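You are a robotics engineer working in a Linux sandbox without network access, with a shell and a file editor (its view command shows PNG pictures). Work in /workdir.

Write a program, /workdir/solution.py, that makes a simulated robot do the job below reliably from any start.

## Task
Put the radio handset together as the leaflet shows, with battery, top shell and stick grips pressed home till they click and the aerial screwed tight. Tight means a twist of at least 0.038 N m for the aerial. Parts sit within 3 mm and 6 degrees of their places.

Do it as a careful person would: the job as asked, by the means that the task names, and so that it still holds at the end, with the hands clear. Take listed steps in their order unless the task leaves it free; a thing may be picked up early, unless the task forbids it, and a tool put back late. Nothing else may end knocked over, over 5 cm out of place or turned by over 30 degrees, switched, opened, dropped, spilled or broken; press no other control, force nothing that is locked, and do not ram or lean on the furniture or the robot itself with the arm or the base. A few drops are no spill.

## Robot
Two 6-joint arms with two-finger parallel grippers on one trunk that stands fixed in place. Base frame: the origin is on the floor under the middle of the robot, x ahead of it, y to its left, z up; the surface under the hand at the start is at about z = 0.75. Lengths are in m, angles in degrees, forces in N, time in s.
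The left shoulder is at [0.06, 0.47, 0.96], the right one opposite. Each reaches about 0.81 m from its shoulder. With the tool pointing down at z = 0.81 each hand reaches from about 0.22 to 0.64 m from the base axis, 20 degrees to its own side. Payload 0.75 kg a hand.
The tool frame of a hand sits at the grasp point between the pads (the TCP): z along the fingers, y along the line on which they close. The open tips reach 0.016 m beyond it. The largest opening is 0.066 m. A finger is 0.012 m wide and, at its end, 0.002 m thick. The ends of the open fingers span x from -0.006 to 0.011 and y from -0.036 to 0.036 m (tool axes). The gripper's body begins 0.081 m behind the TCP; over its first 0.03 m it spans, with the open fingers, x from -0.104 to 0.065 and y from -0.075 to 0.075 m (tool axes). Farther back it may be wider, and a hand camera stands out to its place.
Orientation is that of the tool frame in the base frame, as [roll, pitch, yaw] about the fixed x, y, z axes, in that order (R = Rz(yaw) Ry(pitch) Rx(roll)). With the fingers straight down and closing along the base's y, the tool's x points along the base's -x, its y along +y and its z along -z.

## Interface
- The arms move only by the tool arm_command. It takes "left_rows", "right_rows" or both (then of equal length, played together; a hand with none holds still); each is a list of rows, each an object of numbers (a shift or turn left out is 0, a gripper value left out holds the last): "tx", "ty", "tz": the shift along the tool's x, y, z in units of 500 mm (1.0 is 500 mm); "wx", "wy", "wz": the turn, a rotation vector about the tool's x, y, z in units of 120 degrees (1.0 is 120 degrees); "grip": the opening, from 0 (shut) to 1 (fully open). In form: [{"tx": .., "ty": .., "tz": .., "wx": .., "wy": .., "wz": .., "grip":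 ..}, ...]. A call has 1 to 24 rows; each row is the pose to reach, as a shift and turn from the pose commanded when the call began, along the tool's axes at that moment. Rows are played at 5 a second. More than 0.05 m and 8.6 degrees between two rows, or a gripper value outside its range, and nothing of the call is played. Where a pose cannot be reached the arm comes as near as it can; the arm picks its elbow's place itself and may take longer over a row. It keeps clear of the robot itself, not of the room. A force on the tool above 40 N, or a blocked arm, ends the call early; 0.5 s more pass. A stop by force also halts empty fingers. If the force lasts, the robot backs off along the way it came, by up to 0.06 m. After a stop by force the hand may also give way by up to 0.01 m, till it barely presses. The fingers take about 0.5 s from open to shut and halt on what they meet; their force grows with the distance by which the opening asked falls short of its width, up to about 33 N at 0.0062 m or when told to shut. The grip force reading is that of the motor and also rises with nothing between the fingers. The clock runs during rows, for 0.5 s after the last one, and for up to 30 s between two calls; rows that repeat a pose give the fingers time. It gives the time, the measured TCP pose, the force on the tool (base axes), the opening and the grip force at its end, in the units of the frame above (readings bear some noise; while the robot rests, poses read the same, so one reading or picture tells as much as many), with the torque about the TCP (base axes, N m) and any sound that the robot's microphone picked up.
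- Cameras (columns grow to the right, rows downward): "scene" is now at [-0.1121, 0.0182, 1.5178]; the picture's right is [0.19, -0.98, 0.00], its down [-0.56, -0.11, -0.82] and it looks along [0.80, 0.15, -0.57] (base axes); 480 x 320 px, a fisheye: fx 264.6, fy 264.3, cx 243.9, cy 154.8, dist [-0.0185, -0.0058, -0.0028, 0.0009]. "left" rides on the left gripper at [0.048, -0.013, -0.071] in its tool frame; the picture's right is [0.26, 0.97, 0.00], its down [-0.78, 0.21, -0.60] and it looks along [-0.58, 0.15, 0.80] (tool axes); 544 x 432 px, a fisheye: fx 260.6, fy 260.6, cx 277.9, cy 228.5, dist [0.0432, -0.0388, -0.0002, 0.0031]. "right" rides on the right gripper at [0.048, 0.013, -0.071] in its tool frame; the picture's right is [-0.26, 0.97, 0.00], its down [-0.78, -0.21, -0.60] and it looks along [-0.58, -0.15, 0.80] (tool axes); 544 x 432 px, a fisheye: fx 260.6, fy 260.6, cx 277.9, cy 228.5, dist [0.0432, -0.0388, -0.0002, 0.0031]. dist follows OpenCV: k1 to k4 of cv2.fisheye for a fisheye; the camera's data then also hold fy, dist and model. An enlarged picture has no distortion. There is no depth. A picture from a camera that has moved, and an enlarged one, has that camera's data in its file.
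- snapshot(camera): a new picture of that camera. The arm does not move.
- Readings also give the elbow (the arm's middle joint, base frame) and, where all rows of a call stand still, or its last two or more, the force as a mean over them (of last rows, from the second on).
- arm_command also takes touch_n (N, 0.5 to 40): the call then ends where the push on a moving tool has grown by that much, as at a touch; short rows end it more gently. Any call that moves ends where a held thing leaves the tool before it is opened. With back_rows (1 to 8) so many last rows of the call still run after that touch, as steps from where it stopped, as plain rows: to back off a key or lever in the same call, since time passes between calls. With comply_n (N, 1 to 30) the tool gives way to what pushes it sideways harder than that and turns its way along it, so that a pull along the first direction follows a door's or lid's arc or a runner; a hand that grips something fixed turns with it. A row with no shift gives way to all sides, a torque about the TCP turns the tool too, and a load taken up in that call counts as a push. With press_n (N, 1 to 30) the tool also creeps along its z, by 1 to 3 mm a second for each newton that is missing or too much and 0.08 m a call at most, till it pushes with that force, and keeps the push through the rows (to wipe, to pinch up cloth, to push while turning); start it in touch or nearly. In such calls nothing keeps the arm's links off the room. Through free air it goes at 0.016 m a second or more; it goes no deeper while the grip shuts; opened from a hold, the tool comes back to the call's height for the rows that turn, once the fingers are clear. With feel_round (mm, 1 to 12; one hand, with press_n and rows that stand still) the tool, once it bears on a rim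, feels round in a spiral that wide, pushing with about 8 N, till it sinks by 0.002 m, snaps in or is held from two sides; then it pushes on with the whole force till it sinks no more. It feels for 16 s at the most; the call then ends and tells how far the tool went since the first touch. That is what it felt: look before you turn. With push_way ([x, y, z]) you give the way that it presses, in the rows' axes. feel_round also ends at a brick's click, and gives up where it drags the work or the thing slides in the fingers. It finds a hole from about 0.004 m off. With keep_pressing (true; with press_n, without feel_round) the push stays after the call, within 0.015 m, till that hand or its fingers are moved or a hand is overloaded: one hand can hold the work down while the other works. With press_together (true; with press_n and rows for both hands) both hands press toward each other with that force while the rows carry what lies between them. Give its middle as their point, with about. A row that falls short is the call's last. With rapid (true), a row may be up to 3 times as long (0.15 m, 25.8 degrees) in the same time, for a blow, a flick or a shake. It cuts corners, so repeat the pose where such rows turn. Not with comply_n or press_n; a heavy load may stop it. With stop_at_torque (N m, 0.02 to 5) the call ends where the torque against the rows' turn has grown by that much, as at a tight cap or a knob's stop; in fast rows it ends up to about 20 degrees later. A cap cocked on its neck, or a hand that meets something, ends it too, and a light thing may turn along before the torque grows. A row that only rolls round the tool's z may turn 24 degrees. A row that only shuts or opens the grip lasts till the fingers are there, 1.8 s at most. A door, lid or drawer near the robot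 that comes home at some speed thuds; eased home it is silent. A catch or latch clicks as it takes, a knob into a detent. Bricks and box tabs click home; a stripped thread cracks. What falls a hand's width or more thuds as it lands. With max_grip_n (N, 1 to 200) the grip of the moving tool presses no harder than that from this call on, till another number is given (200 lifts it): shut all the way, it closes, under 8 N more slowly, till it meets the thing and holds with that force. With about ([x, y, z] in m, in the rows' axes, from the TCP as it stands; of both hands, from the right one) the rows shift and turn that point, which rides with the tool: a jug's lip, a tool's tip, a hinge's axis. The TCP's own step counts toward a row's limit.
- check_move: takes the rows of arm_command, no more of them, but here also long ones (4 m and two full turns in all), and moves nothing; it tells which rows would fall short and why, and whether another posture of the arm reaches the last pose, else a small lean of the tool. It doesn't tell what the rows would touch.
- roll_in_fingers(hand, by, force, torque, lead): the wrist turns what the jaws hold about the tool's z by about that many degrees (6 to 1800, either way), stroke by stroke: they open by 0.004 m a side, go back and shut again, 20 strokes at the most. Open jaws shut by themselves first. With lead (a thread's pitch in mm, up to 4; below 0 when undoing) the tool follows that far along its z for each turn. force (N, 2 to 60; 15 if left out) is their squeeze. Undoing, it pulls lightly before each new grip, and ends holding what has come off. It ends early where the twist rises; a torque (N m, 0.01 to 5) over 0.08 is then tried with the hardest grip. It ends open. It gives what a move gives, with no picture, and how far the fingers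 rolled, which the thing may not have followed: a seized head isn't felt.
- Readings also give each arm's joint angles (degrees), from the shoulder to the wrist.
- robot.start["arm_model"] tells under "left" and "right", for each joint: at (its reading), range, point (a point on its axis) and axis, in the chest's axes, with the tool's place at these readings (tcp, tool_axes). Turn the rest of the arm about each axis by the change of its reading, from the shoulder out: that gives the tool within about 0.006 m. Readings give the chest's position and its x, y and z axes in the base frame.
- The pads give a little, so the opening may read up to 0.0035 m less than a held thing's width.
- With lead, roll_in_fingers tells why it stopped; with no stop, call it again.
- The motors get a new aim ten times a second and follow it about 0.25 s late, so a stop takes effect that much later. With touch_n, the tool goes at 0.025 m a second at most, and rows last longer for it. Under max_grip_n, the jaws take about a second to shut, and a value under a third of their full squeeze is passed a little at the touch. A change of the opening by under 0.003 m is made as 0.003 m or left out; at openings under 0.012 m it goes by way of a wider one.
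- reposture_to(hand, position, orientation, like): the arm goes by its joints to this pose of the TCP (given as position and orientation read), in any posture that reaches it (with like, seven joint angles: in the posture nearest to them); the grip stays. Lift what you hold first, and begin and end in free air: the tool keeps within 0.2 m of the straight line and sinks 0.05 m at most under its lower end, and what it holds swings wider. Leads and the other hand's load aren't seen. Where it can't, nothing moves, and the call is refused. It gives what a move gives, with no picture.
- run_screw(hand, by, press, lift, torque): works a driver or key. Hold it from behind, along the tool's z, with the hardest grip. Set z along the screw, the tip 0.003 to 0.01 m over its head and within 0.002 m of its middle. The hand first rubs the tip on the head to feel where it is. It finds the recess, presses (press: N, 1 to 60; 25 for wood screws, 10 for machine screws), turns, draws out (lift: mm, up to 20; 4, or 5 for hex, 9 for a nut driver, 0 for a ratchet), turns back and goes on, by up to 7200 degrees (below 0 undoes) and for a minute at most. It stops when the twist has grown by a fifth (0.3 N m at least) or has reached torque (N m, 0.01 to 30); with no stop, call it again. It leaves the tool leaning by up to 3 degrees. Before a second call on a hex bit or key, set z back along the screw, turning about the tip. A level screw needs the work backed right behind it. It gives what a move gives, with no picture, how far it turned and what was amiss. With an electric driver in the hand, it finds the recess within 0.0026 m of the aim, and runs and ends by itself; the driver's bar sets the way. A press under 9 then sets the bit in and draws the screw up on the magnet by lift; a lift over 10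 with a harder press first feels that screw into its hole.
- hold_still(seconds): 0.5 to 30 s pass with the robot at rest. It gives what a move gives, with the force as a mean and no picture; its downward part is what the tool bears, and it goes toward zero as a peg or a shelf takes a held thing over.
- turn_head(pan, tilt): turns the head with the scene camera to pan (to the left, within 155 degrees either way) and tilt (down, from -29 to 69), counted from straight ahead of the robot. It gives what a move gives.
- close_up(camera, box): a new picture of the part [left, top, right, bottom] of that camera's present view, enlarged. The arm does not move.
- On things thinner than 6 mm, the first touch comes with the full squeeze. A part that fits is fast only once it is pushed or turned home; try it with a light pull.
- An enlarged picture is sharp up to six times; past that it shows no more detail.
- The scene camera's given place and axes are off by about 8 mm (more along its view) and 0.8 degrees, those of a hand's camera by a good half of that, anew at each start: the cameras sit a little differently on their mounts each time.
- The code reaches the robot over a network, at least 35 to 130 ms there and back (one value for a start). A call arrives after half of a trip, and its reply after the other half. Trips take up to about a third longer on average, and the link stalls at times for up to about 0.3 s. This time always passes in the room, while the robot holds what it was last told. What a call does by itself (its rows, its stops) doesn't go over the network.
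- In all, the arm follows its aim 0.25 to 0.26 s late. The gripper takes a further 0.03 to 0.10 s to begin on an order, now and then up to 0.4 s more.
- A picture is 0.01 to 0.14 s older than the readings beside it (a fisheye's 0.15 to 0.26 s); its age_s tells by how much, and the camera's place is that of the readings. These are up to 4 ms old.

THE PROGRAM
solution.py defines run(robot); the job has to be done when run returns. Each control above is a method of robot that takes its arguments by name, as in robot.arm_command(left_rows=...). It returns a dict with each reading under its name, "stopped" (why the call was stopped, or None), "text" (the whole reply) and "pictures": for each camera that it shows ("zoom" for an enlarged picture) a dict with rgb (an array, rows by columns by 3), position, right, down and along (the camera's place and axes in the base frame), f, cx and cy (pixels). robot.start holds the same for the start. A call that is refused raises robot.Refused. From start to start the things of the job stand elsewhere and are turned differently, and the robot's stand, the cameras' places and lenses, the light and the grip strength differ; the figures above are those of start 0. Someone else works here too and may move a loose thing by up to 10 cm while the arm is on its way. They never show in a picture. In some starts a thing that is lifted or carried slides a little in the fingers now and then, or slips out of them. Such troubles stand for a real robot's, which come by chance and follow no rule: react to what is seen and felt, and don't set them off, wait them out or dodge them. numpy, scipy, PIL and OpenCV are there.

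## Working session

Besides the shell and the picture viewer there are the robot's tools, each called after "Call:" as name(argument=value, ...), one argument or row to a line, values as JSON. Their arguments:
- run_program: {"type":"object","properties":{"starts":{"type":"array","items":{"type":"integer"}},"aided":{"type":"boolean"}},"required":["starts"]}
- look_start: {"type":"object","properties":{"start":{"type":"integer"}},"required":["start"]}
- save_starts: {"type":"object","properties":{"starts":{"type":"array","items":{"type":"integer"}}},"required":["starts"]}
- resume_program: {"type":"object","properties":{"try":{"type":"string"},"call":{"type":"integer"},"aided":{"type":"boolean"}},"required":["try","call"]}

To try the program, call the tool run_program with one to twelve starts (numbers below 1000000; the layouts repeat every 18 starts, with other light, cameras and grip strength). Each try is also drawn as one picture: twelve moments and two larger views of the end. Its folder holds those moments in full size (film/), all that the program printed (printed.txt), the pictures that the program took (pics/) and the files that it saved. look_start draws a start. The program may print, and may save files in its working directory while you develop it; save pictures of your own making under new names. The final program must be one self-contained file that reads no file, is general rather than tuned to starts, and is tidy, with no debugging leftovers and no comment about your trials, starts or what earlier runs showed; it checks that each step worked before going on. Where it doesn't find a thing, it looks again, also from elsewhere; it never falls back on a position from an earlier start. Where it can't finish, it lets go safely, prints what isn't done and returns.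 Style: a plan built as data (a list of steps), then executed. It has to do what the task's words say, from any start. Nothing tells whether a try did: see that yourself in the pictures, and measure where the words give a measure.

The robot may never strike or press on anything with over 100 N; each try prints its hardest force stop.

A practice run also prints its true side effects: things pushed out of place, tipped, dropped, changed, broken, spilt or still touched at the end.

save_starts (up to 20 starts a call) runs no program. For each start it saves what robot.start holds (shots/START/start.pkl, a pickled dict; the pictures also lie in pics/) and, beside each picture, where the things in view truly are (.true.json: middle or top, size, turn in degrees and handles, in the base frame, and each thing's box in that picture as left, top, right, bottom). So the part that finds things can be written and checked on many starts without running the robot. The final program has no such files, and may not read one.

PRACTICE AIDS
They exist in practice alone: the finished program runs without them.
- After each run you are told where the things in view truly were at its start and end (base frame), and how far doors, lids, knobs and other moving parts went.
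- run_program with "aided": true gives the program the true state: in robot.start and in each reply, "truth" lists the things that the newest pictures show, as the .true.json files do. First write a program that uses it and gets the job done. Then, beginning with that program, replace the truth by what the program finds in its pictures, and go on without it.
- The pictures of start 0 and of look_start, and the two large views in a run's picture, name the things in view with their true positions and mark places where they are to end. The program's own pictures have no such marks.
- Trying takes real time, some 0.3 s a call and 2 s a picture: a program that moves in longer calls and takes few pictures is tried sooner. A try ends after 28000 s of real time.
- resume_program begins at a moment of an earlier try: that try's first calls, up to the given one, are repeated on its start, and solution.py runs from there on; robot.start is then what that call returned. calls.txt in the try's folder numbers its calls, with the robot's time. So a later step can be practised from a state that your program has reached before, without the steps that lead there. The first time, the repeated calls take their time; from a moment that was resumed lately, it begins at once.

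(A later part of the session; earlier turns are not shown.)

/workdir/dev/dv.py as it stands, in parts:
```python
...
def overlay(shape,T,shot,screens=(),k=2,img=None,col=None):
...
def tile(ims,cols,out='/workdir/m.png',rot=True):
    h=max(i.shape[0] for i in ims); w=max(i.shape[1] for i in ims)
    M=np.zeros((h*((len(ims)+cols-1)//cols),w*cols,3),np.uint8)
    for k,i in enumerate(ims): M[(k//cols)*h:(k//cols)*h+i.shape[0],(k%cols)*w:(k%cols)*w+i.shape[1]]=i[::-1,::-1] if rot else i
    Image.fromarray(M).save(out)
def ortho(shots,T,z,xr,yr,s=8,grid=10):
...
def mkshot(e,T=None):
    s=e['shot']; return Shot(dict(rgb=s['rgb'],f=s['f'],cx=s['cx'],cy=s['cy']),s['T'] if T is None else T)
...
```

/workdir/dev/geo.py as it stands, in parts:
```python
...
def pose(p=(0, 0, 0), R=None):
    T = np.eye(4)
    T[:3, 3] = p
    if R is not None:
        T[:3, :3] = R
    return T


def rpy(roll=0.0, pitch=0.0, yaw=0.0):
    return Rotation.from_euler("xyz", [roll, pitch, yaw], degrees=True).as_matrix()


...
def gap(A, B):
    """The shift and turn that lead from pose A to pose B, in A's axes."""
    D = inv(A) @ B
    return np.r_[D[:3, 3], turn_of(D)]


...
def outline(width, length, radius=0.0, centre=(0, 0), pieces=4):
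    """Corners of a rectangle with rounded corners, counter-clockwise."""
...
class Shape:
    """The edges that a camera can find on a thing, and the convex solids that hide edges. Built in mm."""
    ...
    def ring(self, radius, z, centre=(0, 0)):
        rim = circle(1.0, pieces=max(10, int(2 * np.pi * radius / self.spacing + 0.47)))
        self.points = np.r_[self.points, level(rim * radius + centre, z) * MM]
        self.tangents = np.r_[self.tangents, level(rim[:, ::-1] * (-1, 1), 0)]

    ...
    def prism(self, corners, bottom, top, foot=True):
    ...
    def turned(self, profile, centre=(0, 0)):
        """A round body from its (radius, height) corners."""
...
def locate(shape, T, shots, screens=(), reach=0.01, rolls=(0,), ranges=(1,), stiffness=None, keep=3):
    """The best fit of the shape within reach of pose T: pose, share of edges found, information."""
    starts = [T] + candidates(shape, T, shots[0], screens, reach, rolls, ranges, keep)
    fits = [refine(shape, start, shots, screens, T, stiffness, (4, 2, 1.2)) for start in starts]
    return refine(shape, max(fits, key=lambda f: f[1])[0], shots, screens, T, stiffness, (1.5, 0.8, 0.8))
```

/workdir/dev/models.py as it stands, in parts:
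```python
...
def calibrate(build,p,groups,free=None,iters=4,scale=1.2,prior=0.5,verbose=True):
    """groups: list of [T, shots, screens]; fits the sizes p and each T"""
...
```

View /workdir/m.png

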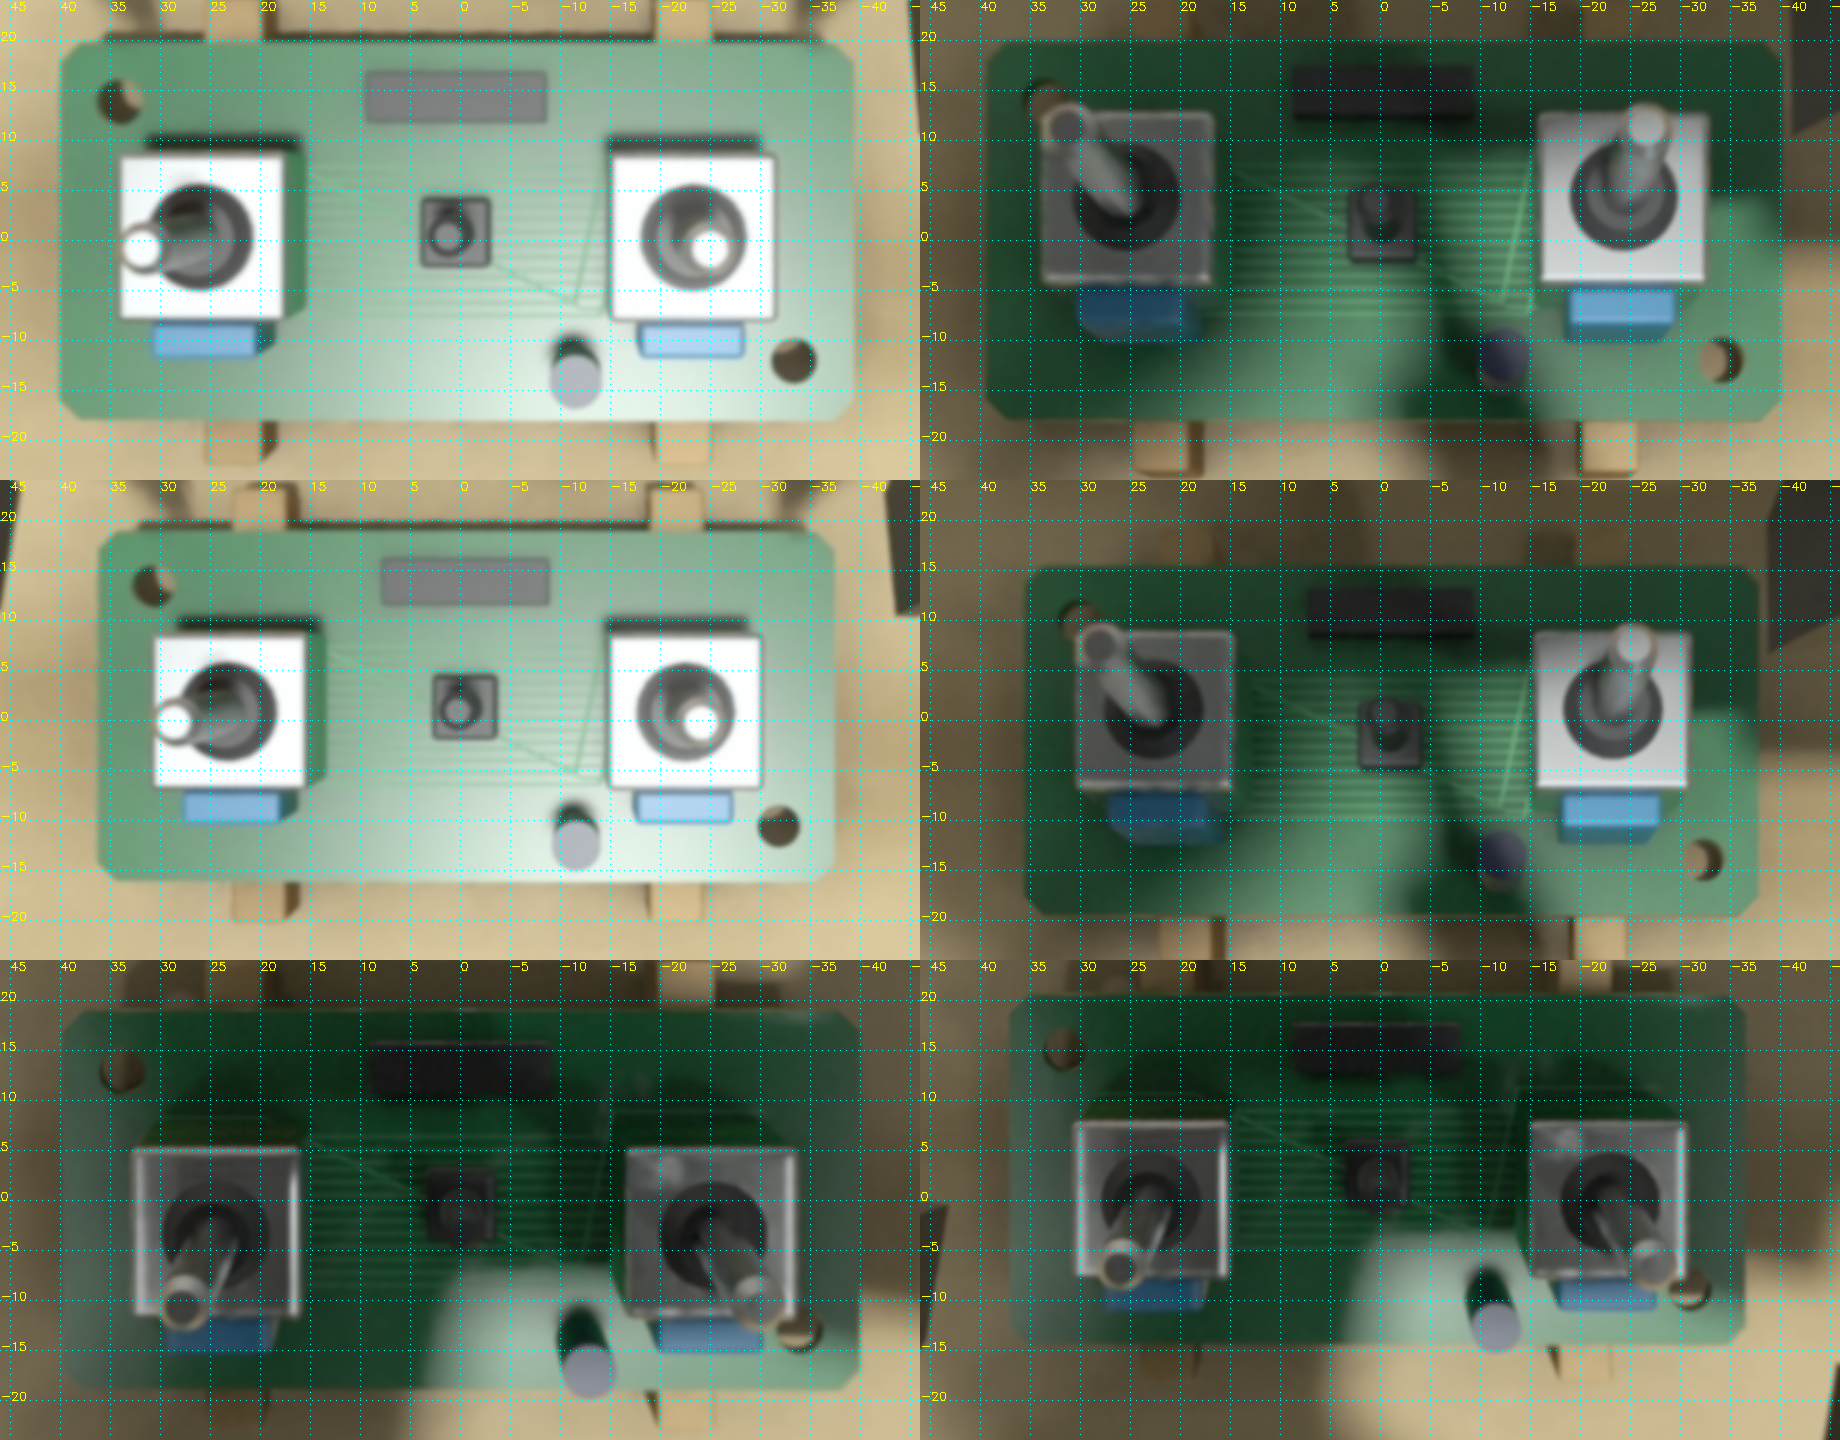

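View /workdir/m2.png

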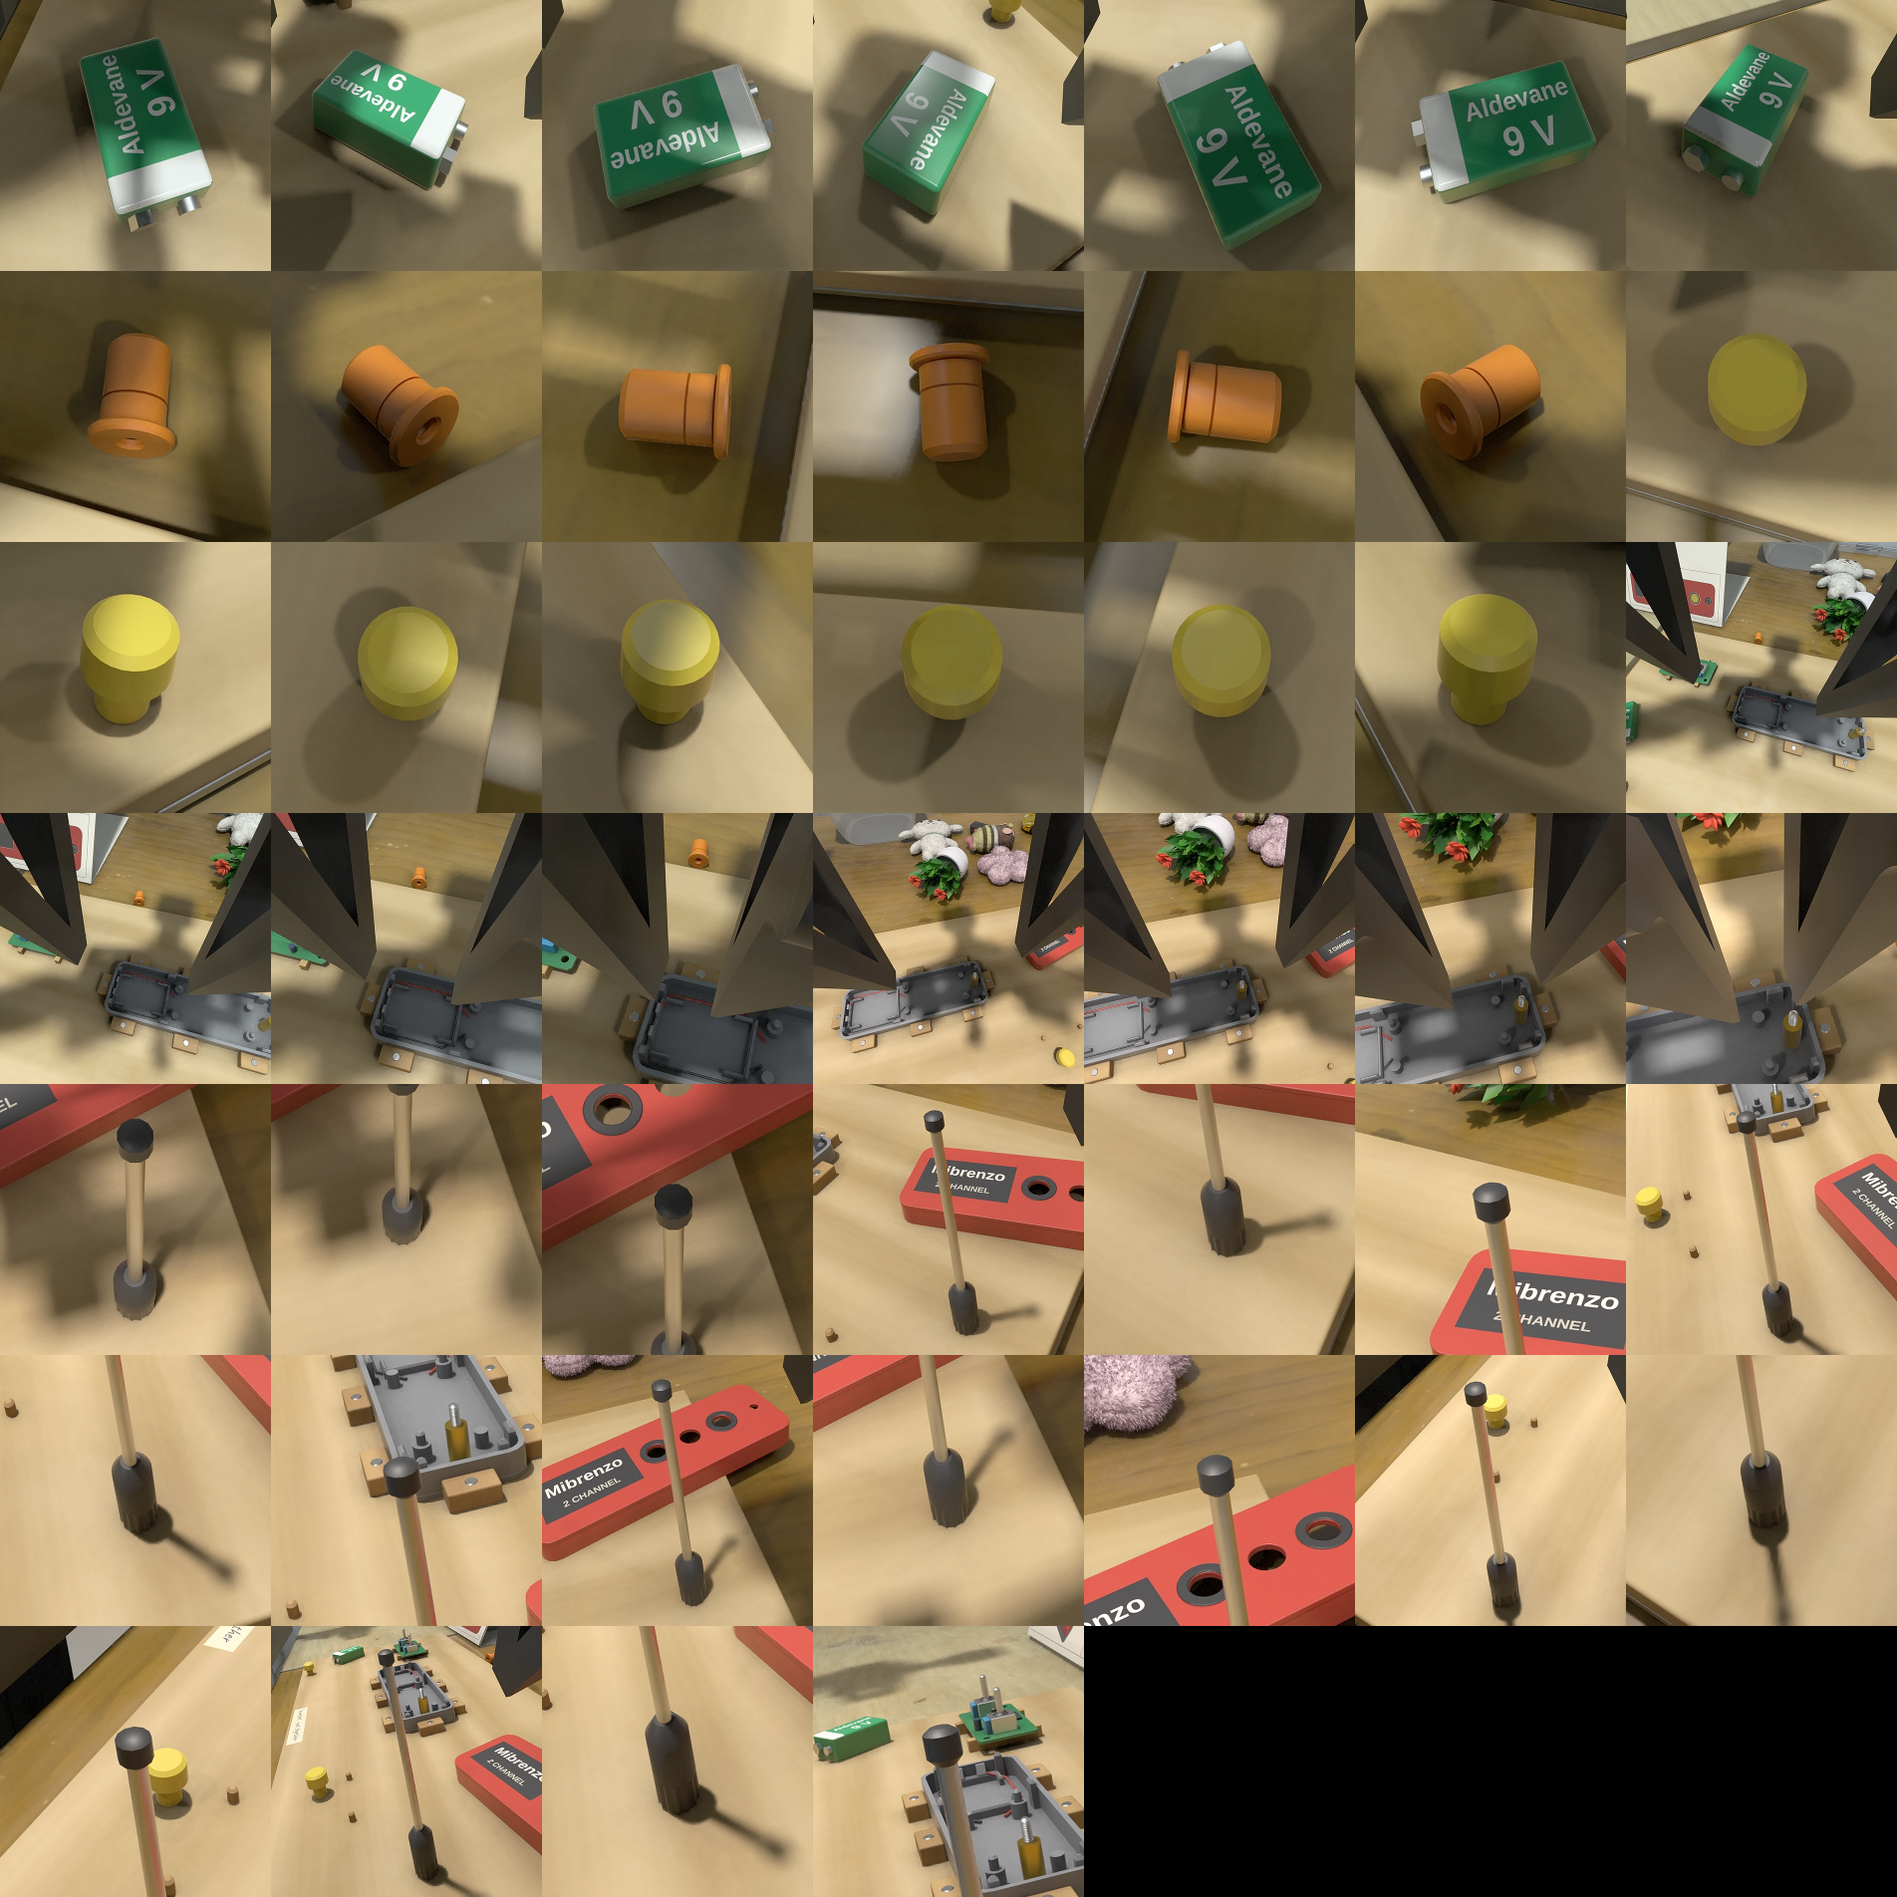

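```bash
cd /workdir/dev; cat >> models.py <<'E'
PC=dict(t=1.6,rc=3,hr=2.3,hx=13,hy=34,g=22.5,gw=15,gz=11.6,dr=5,sr=2,sz=27.6,st=1.3,stz=28.6,pw=3.2,pl=10,pz0=3,pz=10.5,sw=6.5,swz=5,str=1.75,strz=9.5,cx=13.2,cw=5,cl=18,cz=3.4,kx=-13,ky=-12,kr=2.5,kz=9.6)
def pcb(p):
    s=Shape(1.5); t=p['t']
    s.prism(outline(38,80,p['rc'],pieces=2),0,t)
    for k in (1,-1):
        s.ring(p['hr'],t,(k*p['hx'],k*p['hy']))
        c=(0,k*p['g'])
        s.prism(outline(p['gw'],p['gw'],0,c),t,p['gz'],foot=False); s.ring(p['dr'],p['gz']+0.3,c)
        s.turned([(p['sr'],p['gz']+3),(p['sr'],p['sz']),(p['st'],p['stz'])],c)
        s.prism(outline(p['pw'],p['pl'],0,(-p['gw']/2-p['pw']/2,c[1])),p['pz0'],p['pz'])
    s.prism(outline(p['sw'],p['sw']),t,p['swz']); s.turned([(p['str'],p['swz']),(p['str'],p['strz'])])
    s.prism(outline(p['cw'],p['cl'],0,(p['cx'],0)),t,p['cz'],foot=False)
    s.turned([(p['kr'],t),(p['kr'],p['kz'])],(p['kx'],p['ky']))
    return s
E
python3 - <<'E'
from dv import *
from models import *
L=pickle.load(open('../runs/012_start1/log.pkl','rb'))['log']
T=pose([0.4,0.17,0.772]); s=pcb(PC); G=[]
for e in L[:8]:
    sh=mkshot(e); P,share,_=locate(s,T,[sh],reach=0.004); G.append([P,[sh],()]); print(share,gap(T,P)*1e3)
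p=calibrate(pcb,PC,G,scale=2.5,iters=4); p=calibrate(pcb,p,G,scale=1.2,iters=4); pickle.dump(p,open('PC.pkl','wb'))
for g in G: print(gap(T,g[0])*1e3)
s=pcb(p); tile([overlay(s,G[i][0],G[i][1][0],k=1.7) for i in (1,3,6,0)],2)
E
python3 - <<'E'
from dv import *
L=pickle.load(open('../runs/012_start1/log.pkl','rb'))['log']
L2=pickle.load(open('../runs/014_start1/log.pkl','rb'))['log']
T=pose([0.407,-0.226,0.764],rpy(0,0,15))
ims=[ortho([mkshot(L[i])],T,13.7,(-32,32),(-85,85),6,5) for i in (19,16,20)]
T=pose([0.305,0.21,0.764],rpy(0,0,121))
ims+=[np.concatenate([ortho([mkshot(L2[i])],T,z,(-20,20),(-28,28),9,5) for z in (17,8.5)],1) for i in (2,5,0)]
tile(ims,2,rot=False,out='/workdir/m2.png')
E
```

```text
0.5194009659762984 [ 1.2172 -0.2685 -0.5777 -3.7405 -7.3482 -1.1045]
0.541306868282955 [ 0.1688  0.291  -0.9181 -3.5573 -5.0171 -8.2143]
0.6269894354751163 [  0.3011  -0.2678  -0.8198 -14.9077 -16.3435  -4.0705]
0.5924060010006339 [ 0.2939 -0.2851  0.1159 -7.8403 -6.9683  2.3271]
0.5486998118703353 [ -0.137    0.1174  -0.2876 -15.7236  -9.5489   3.4828]
0.593835149032647 [ 0.7549  0.3673 -0.7344  6.9334 -4.5059 -1.1142]
0.5002978285653921 [ 0.3551  0.4194 -0.0451  0.5951  1.0131  1.521 ]
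0.6957611830653179 [  0.8523   0.5775  -0.5845 -14.2825  -4.2054  -0.3674]
it 0 share 0.854 max step 2.219
it 1 share 0.931 max step 0.603
it 2 share 0.934 max step 0.204
it 3 share 0.935 max step 0.052
t=0.03, rc=2.64(±0.06), hr=2.23, hx=12.98, hy=33.94, g=22.94, gw=15.28, gz=10.17, dr=4.96, sr=2.20, sz=26.66(±0.08), st=1.34, stz=27.55(±0.08), pw=3.74, pl=9.74, pz0=0.81(±0.11), pz=9.42(±0.07), sw=6.82, swz=2.48(±0.08), str=2.00, strz=8.60(±0.10), cx=13.46, cw=5.02, cl=18.05(±0.08), cz=1.66(±0.07), kx=-13.94, ky=-12.00, kr=2.46, kz=7.56(±0.10)
it 0 share 0.869 max step 0.078
it 1 share 0.871 max step 0.026
it 2 share 0.87 max step 0.031
it 3 share 0.871 max step 0.011
t=0.02, rc=2.66(±0.06), hr=2.24, hx=12.97, hy=33.94, g=22.92, gw=15.19, gz=10.18, dr=4.96, sr=2.21, sz=26.68(±0.08), st=1.31, stz=27.55(±0.08), pw=3.80, pl=9.74, pz0=0.74(±0.10), pz=9.36(±0.06), sw=6.80, swz=2.54(±0.08), str=1.98, strz=8.62(±0.11), cx=13.45, cw=5.01, cl=17.99(±0.08), cz=1.69(±0.07), kx=-13.93, ky=-11.99, kr=2.47, kz=7.54(±0.10)
[ 1.1574 -0.2881  1.0053 -1.4339 -4.8682 -0.3284]
[ 0.1083  0.3402  0.7645  1.2805 -0.2378 -4.0678]
[ 0.26   -0.3171  0.973  -0.9216 -4.2915 -1.6622]
[ 0.3228 -0.241   1.6789 -1.1909 -2.2593  0.2704]
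[-0.1238 -0.0243  1.2121 -4.7323 -2.7316  0.7625]
[ 0.753   0.4174  0.9931 -2.1892 -1.6002 -0.0773]
[ 0.4632  0.4671  1.1555 -1.217  -3.8744 -0.6801]
[ 0.8333  0.404   0.6751  2.097  -0.3875 -1.5774]
```

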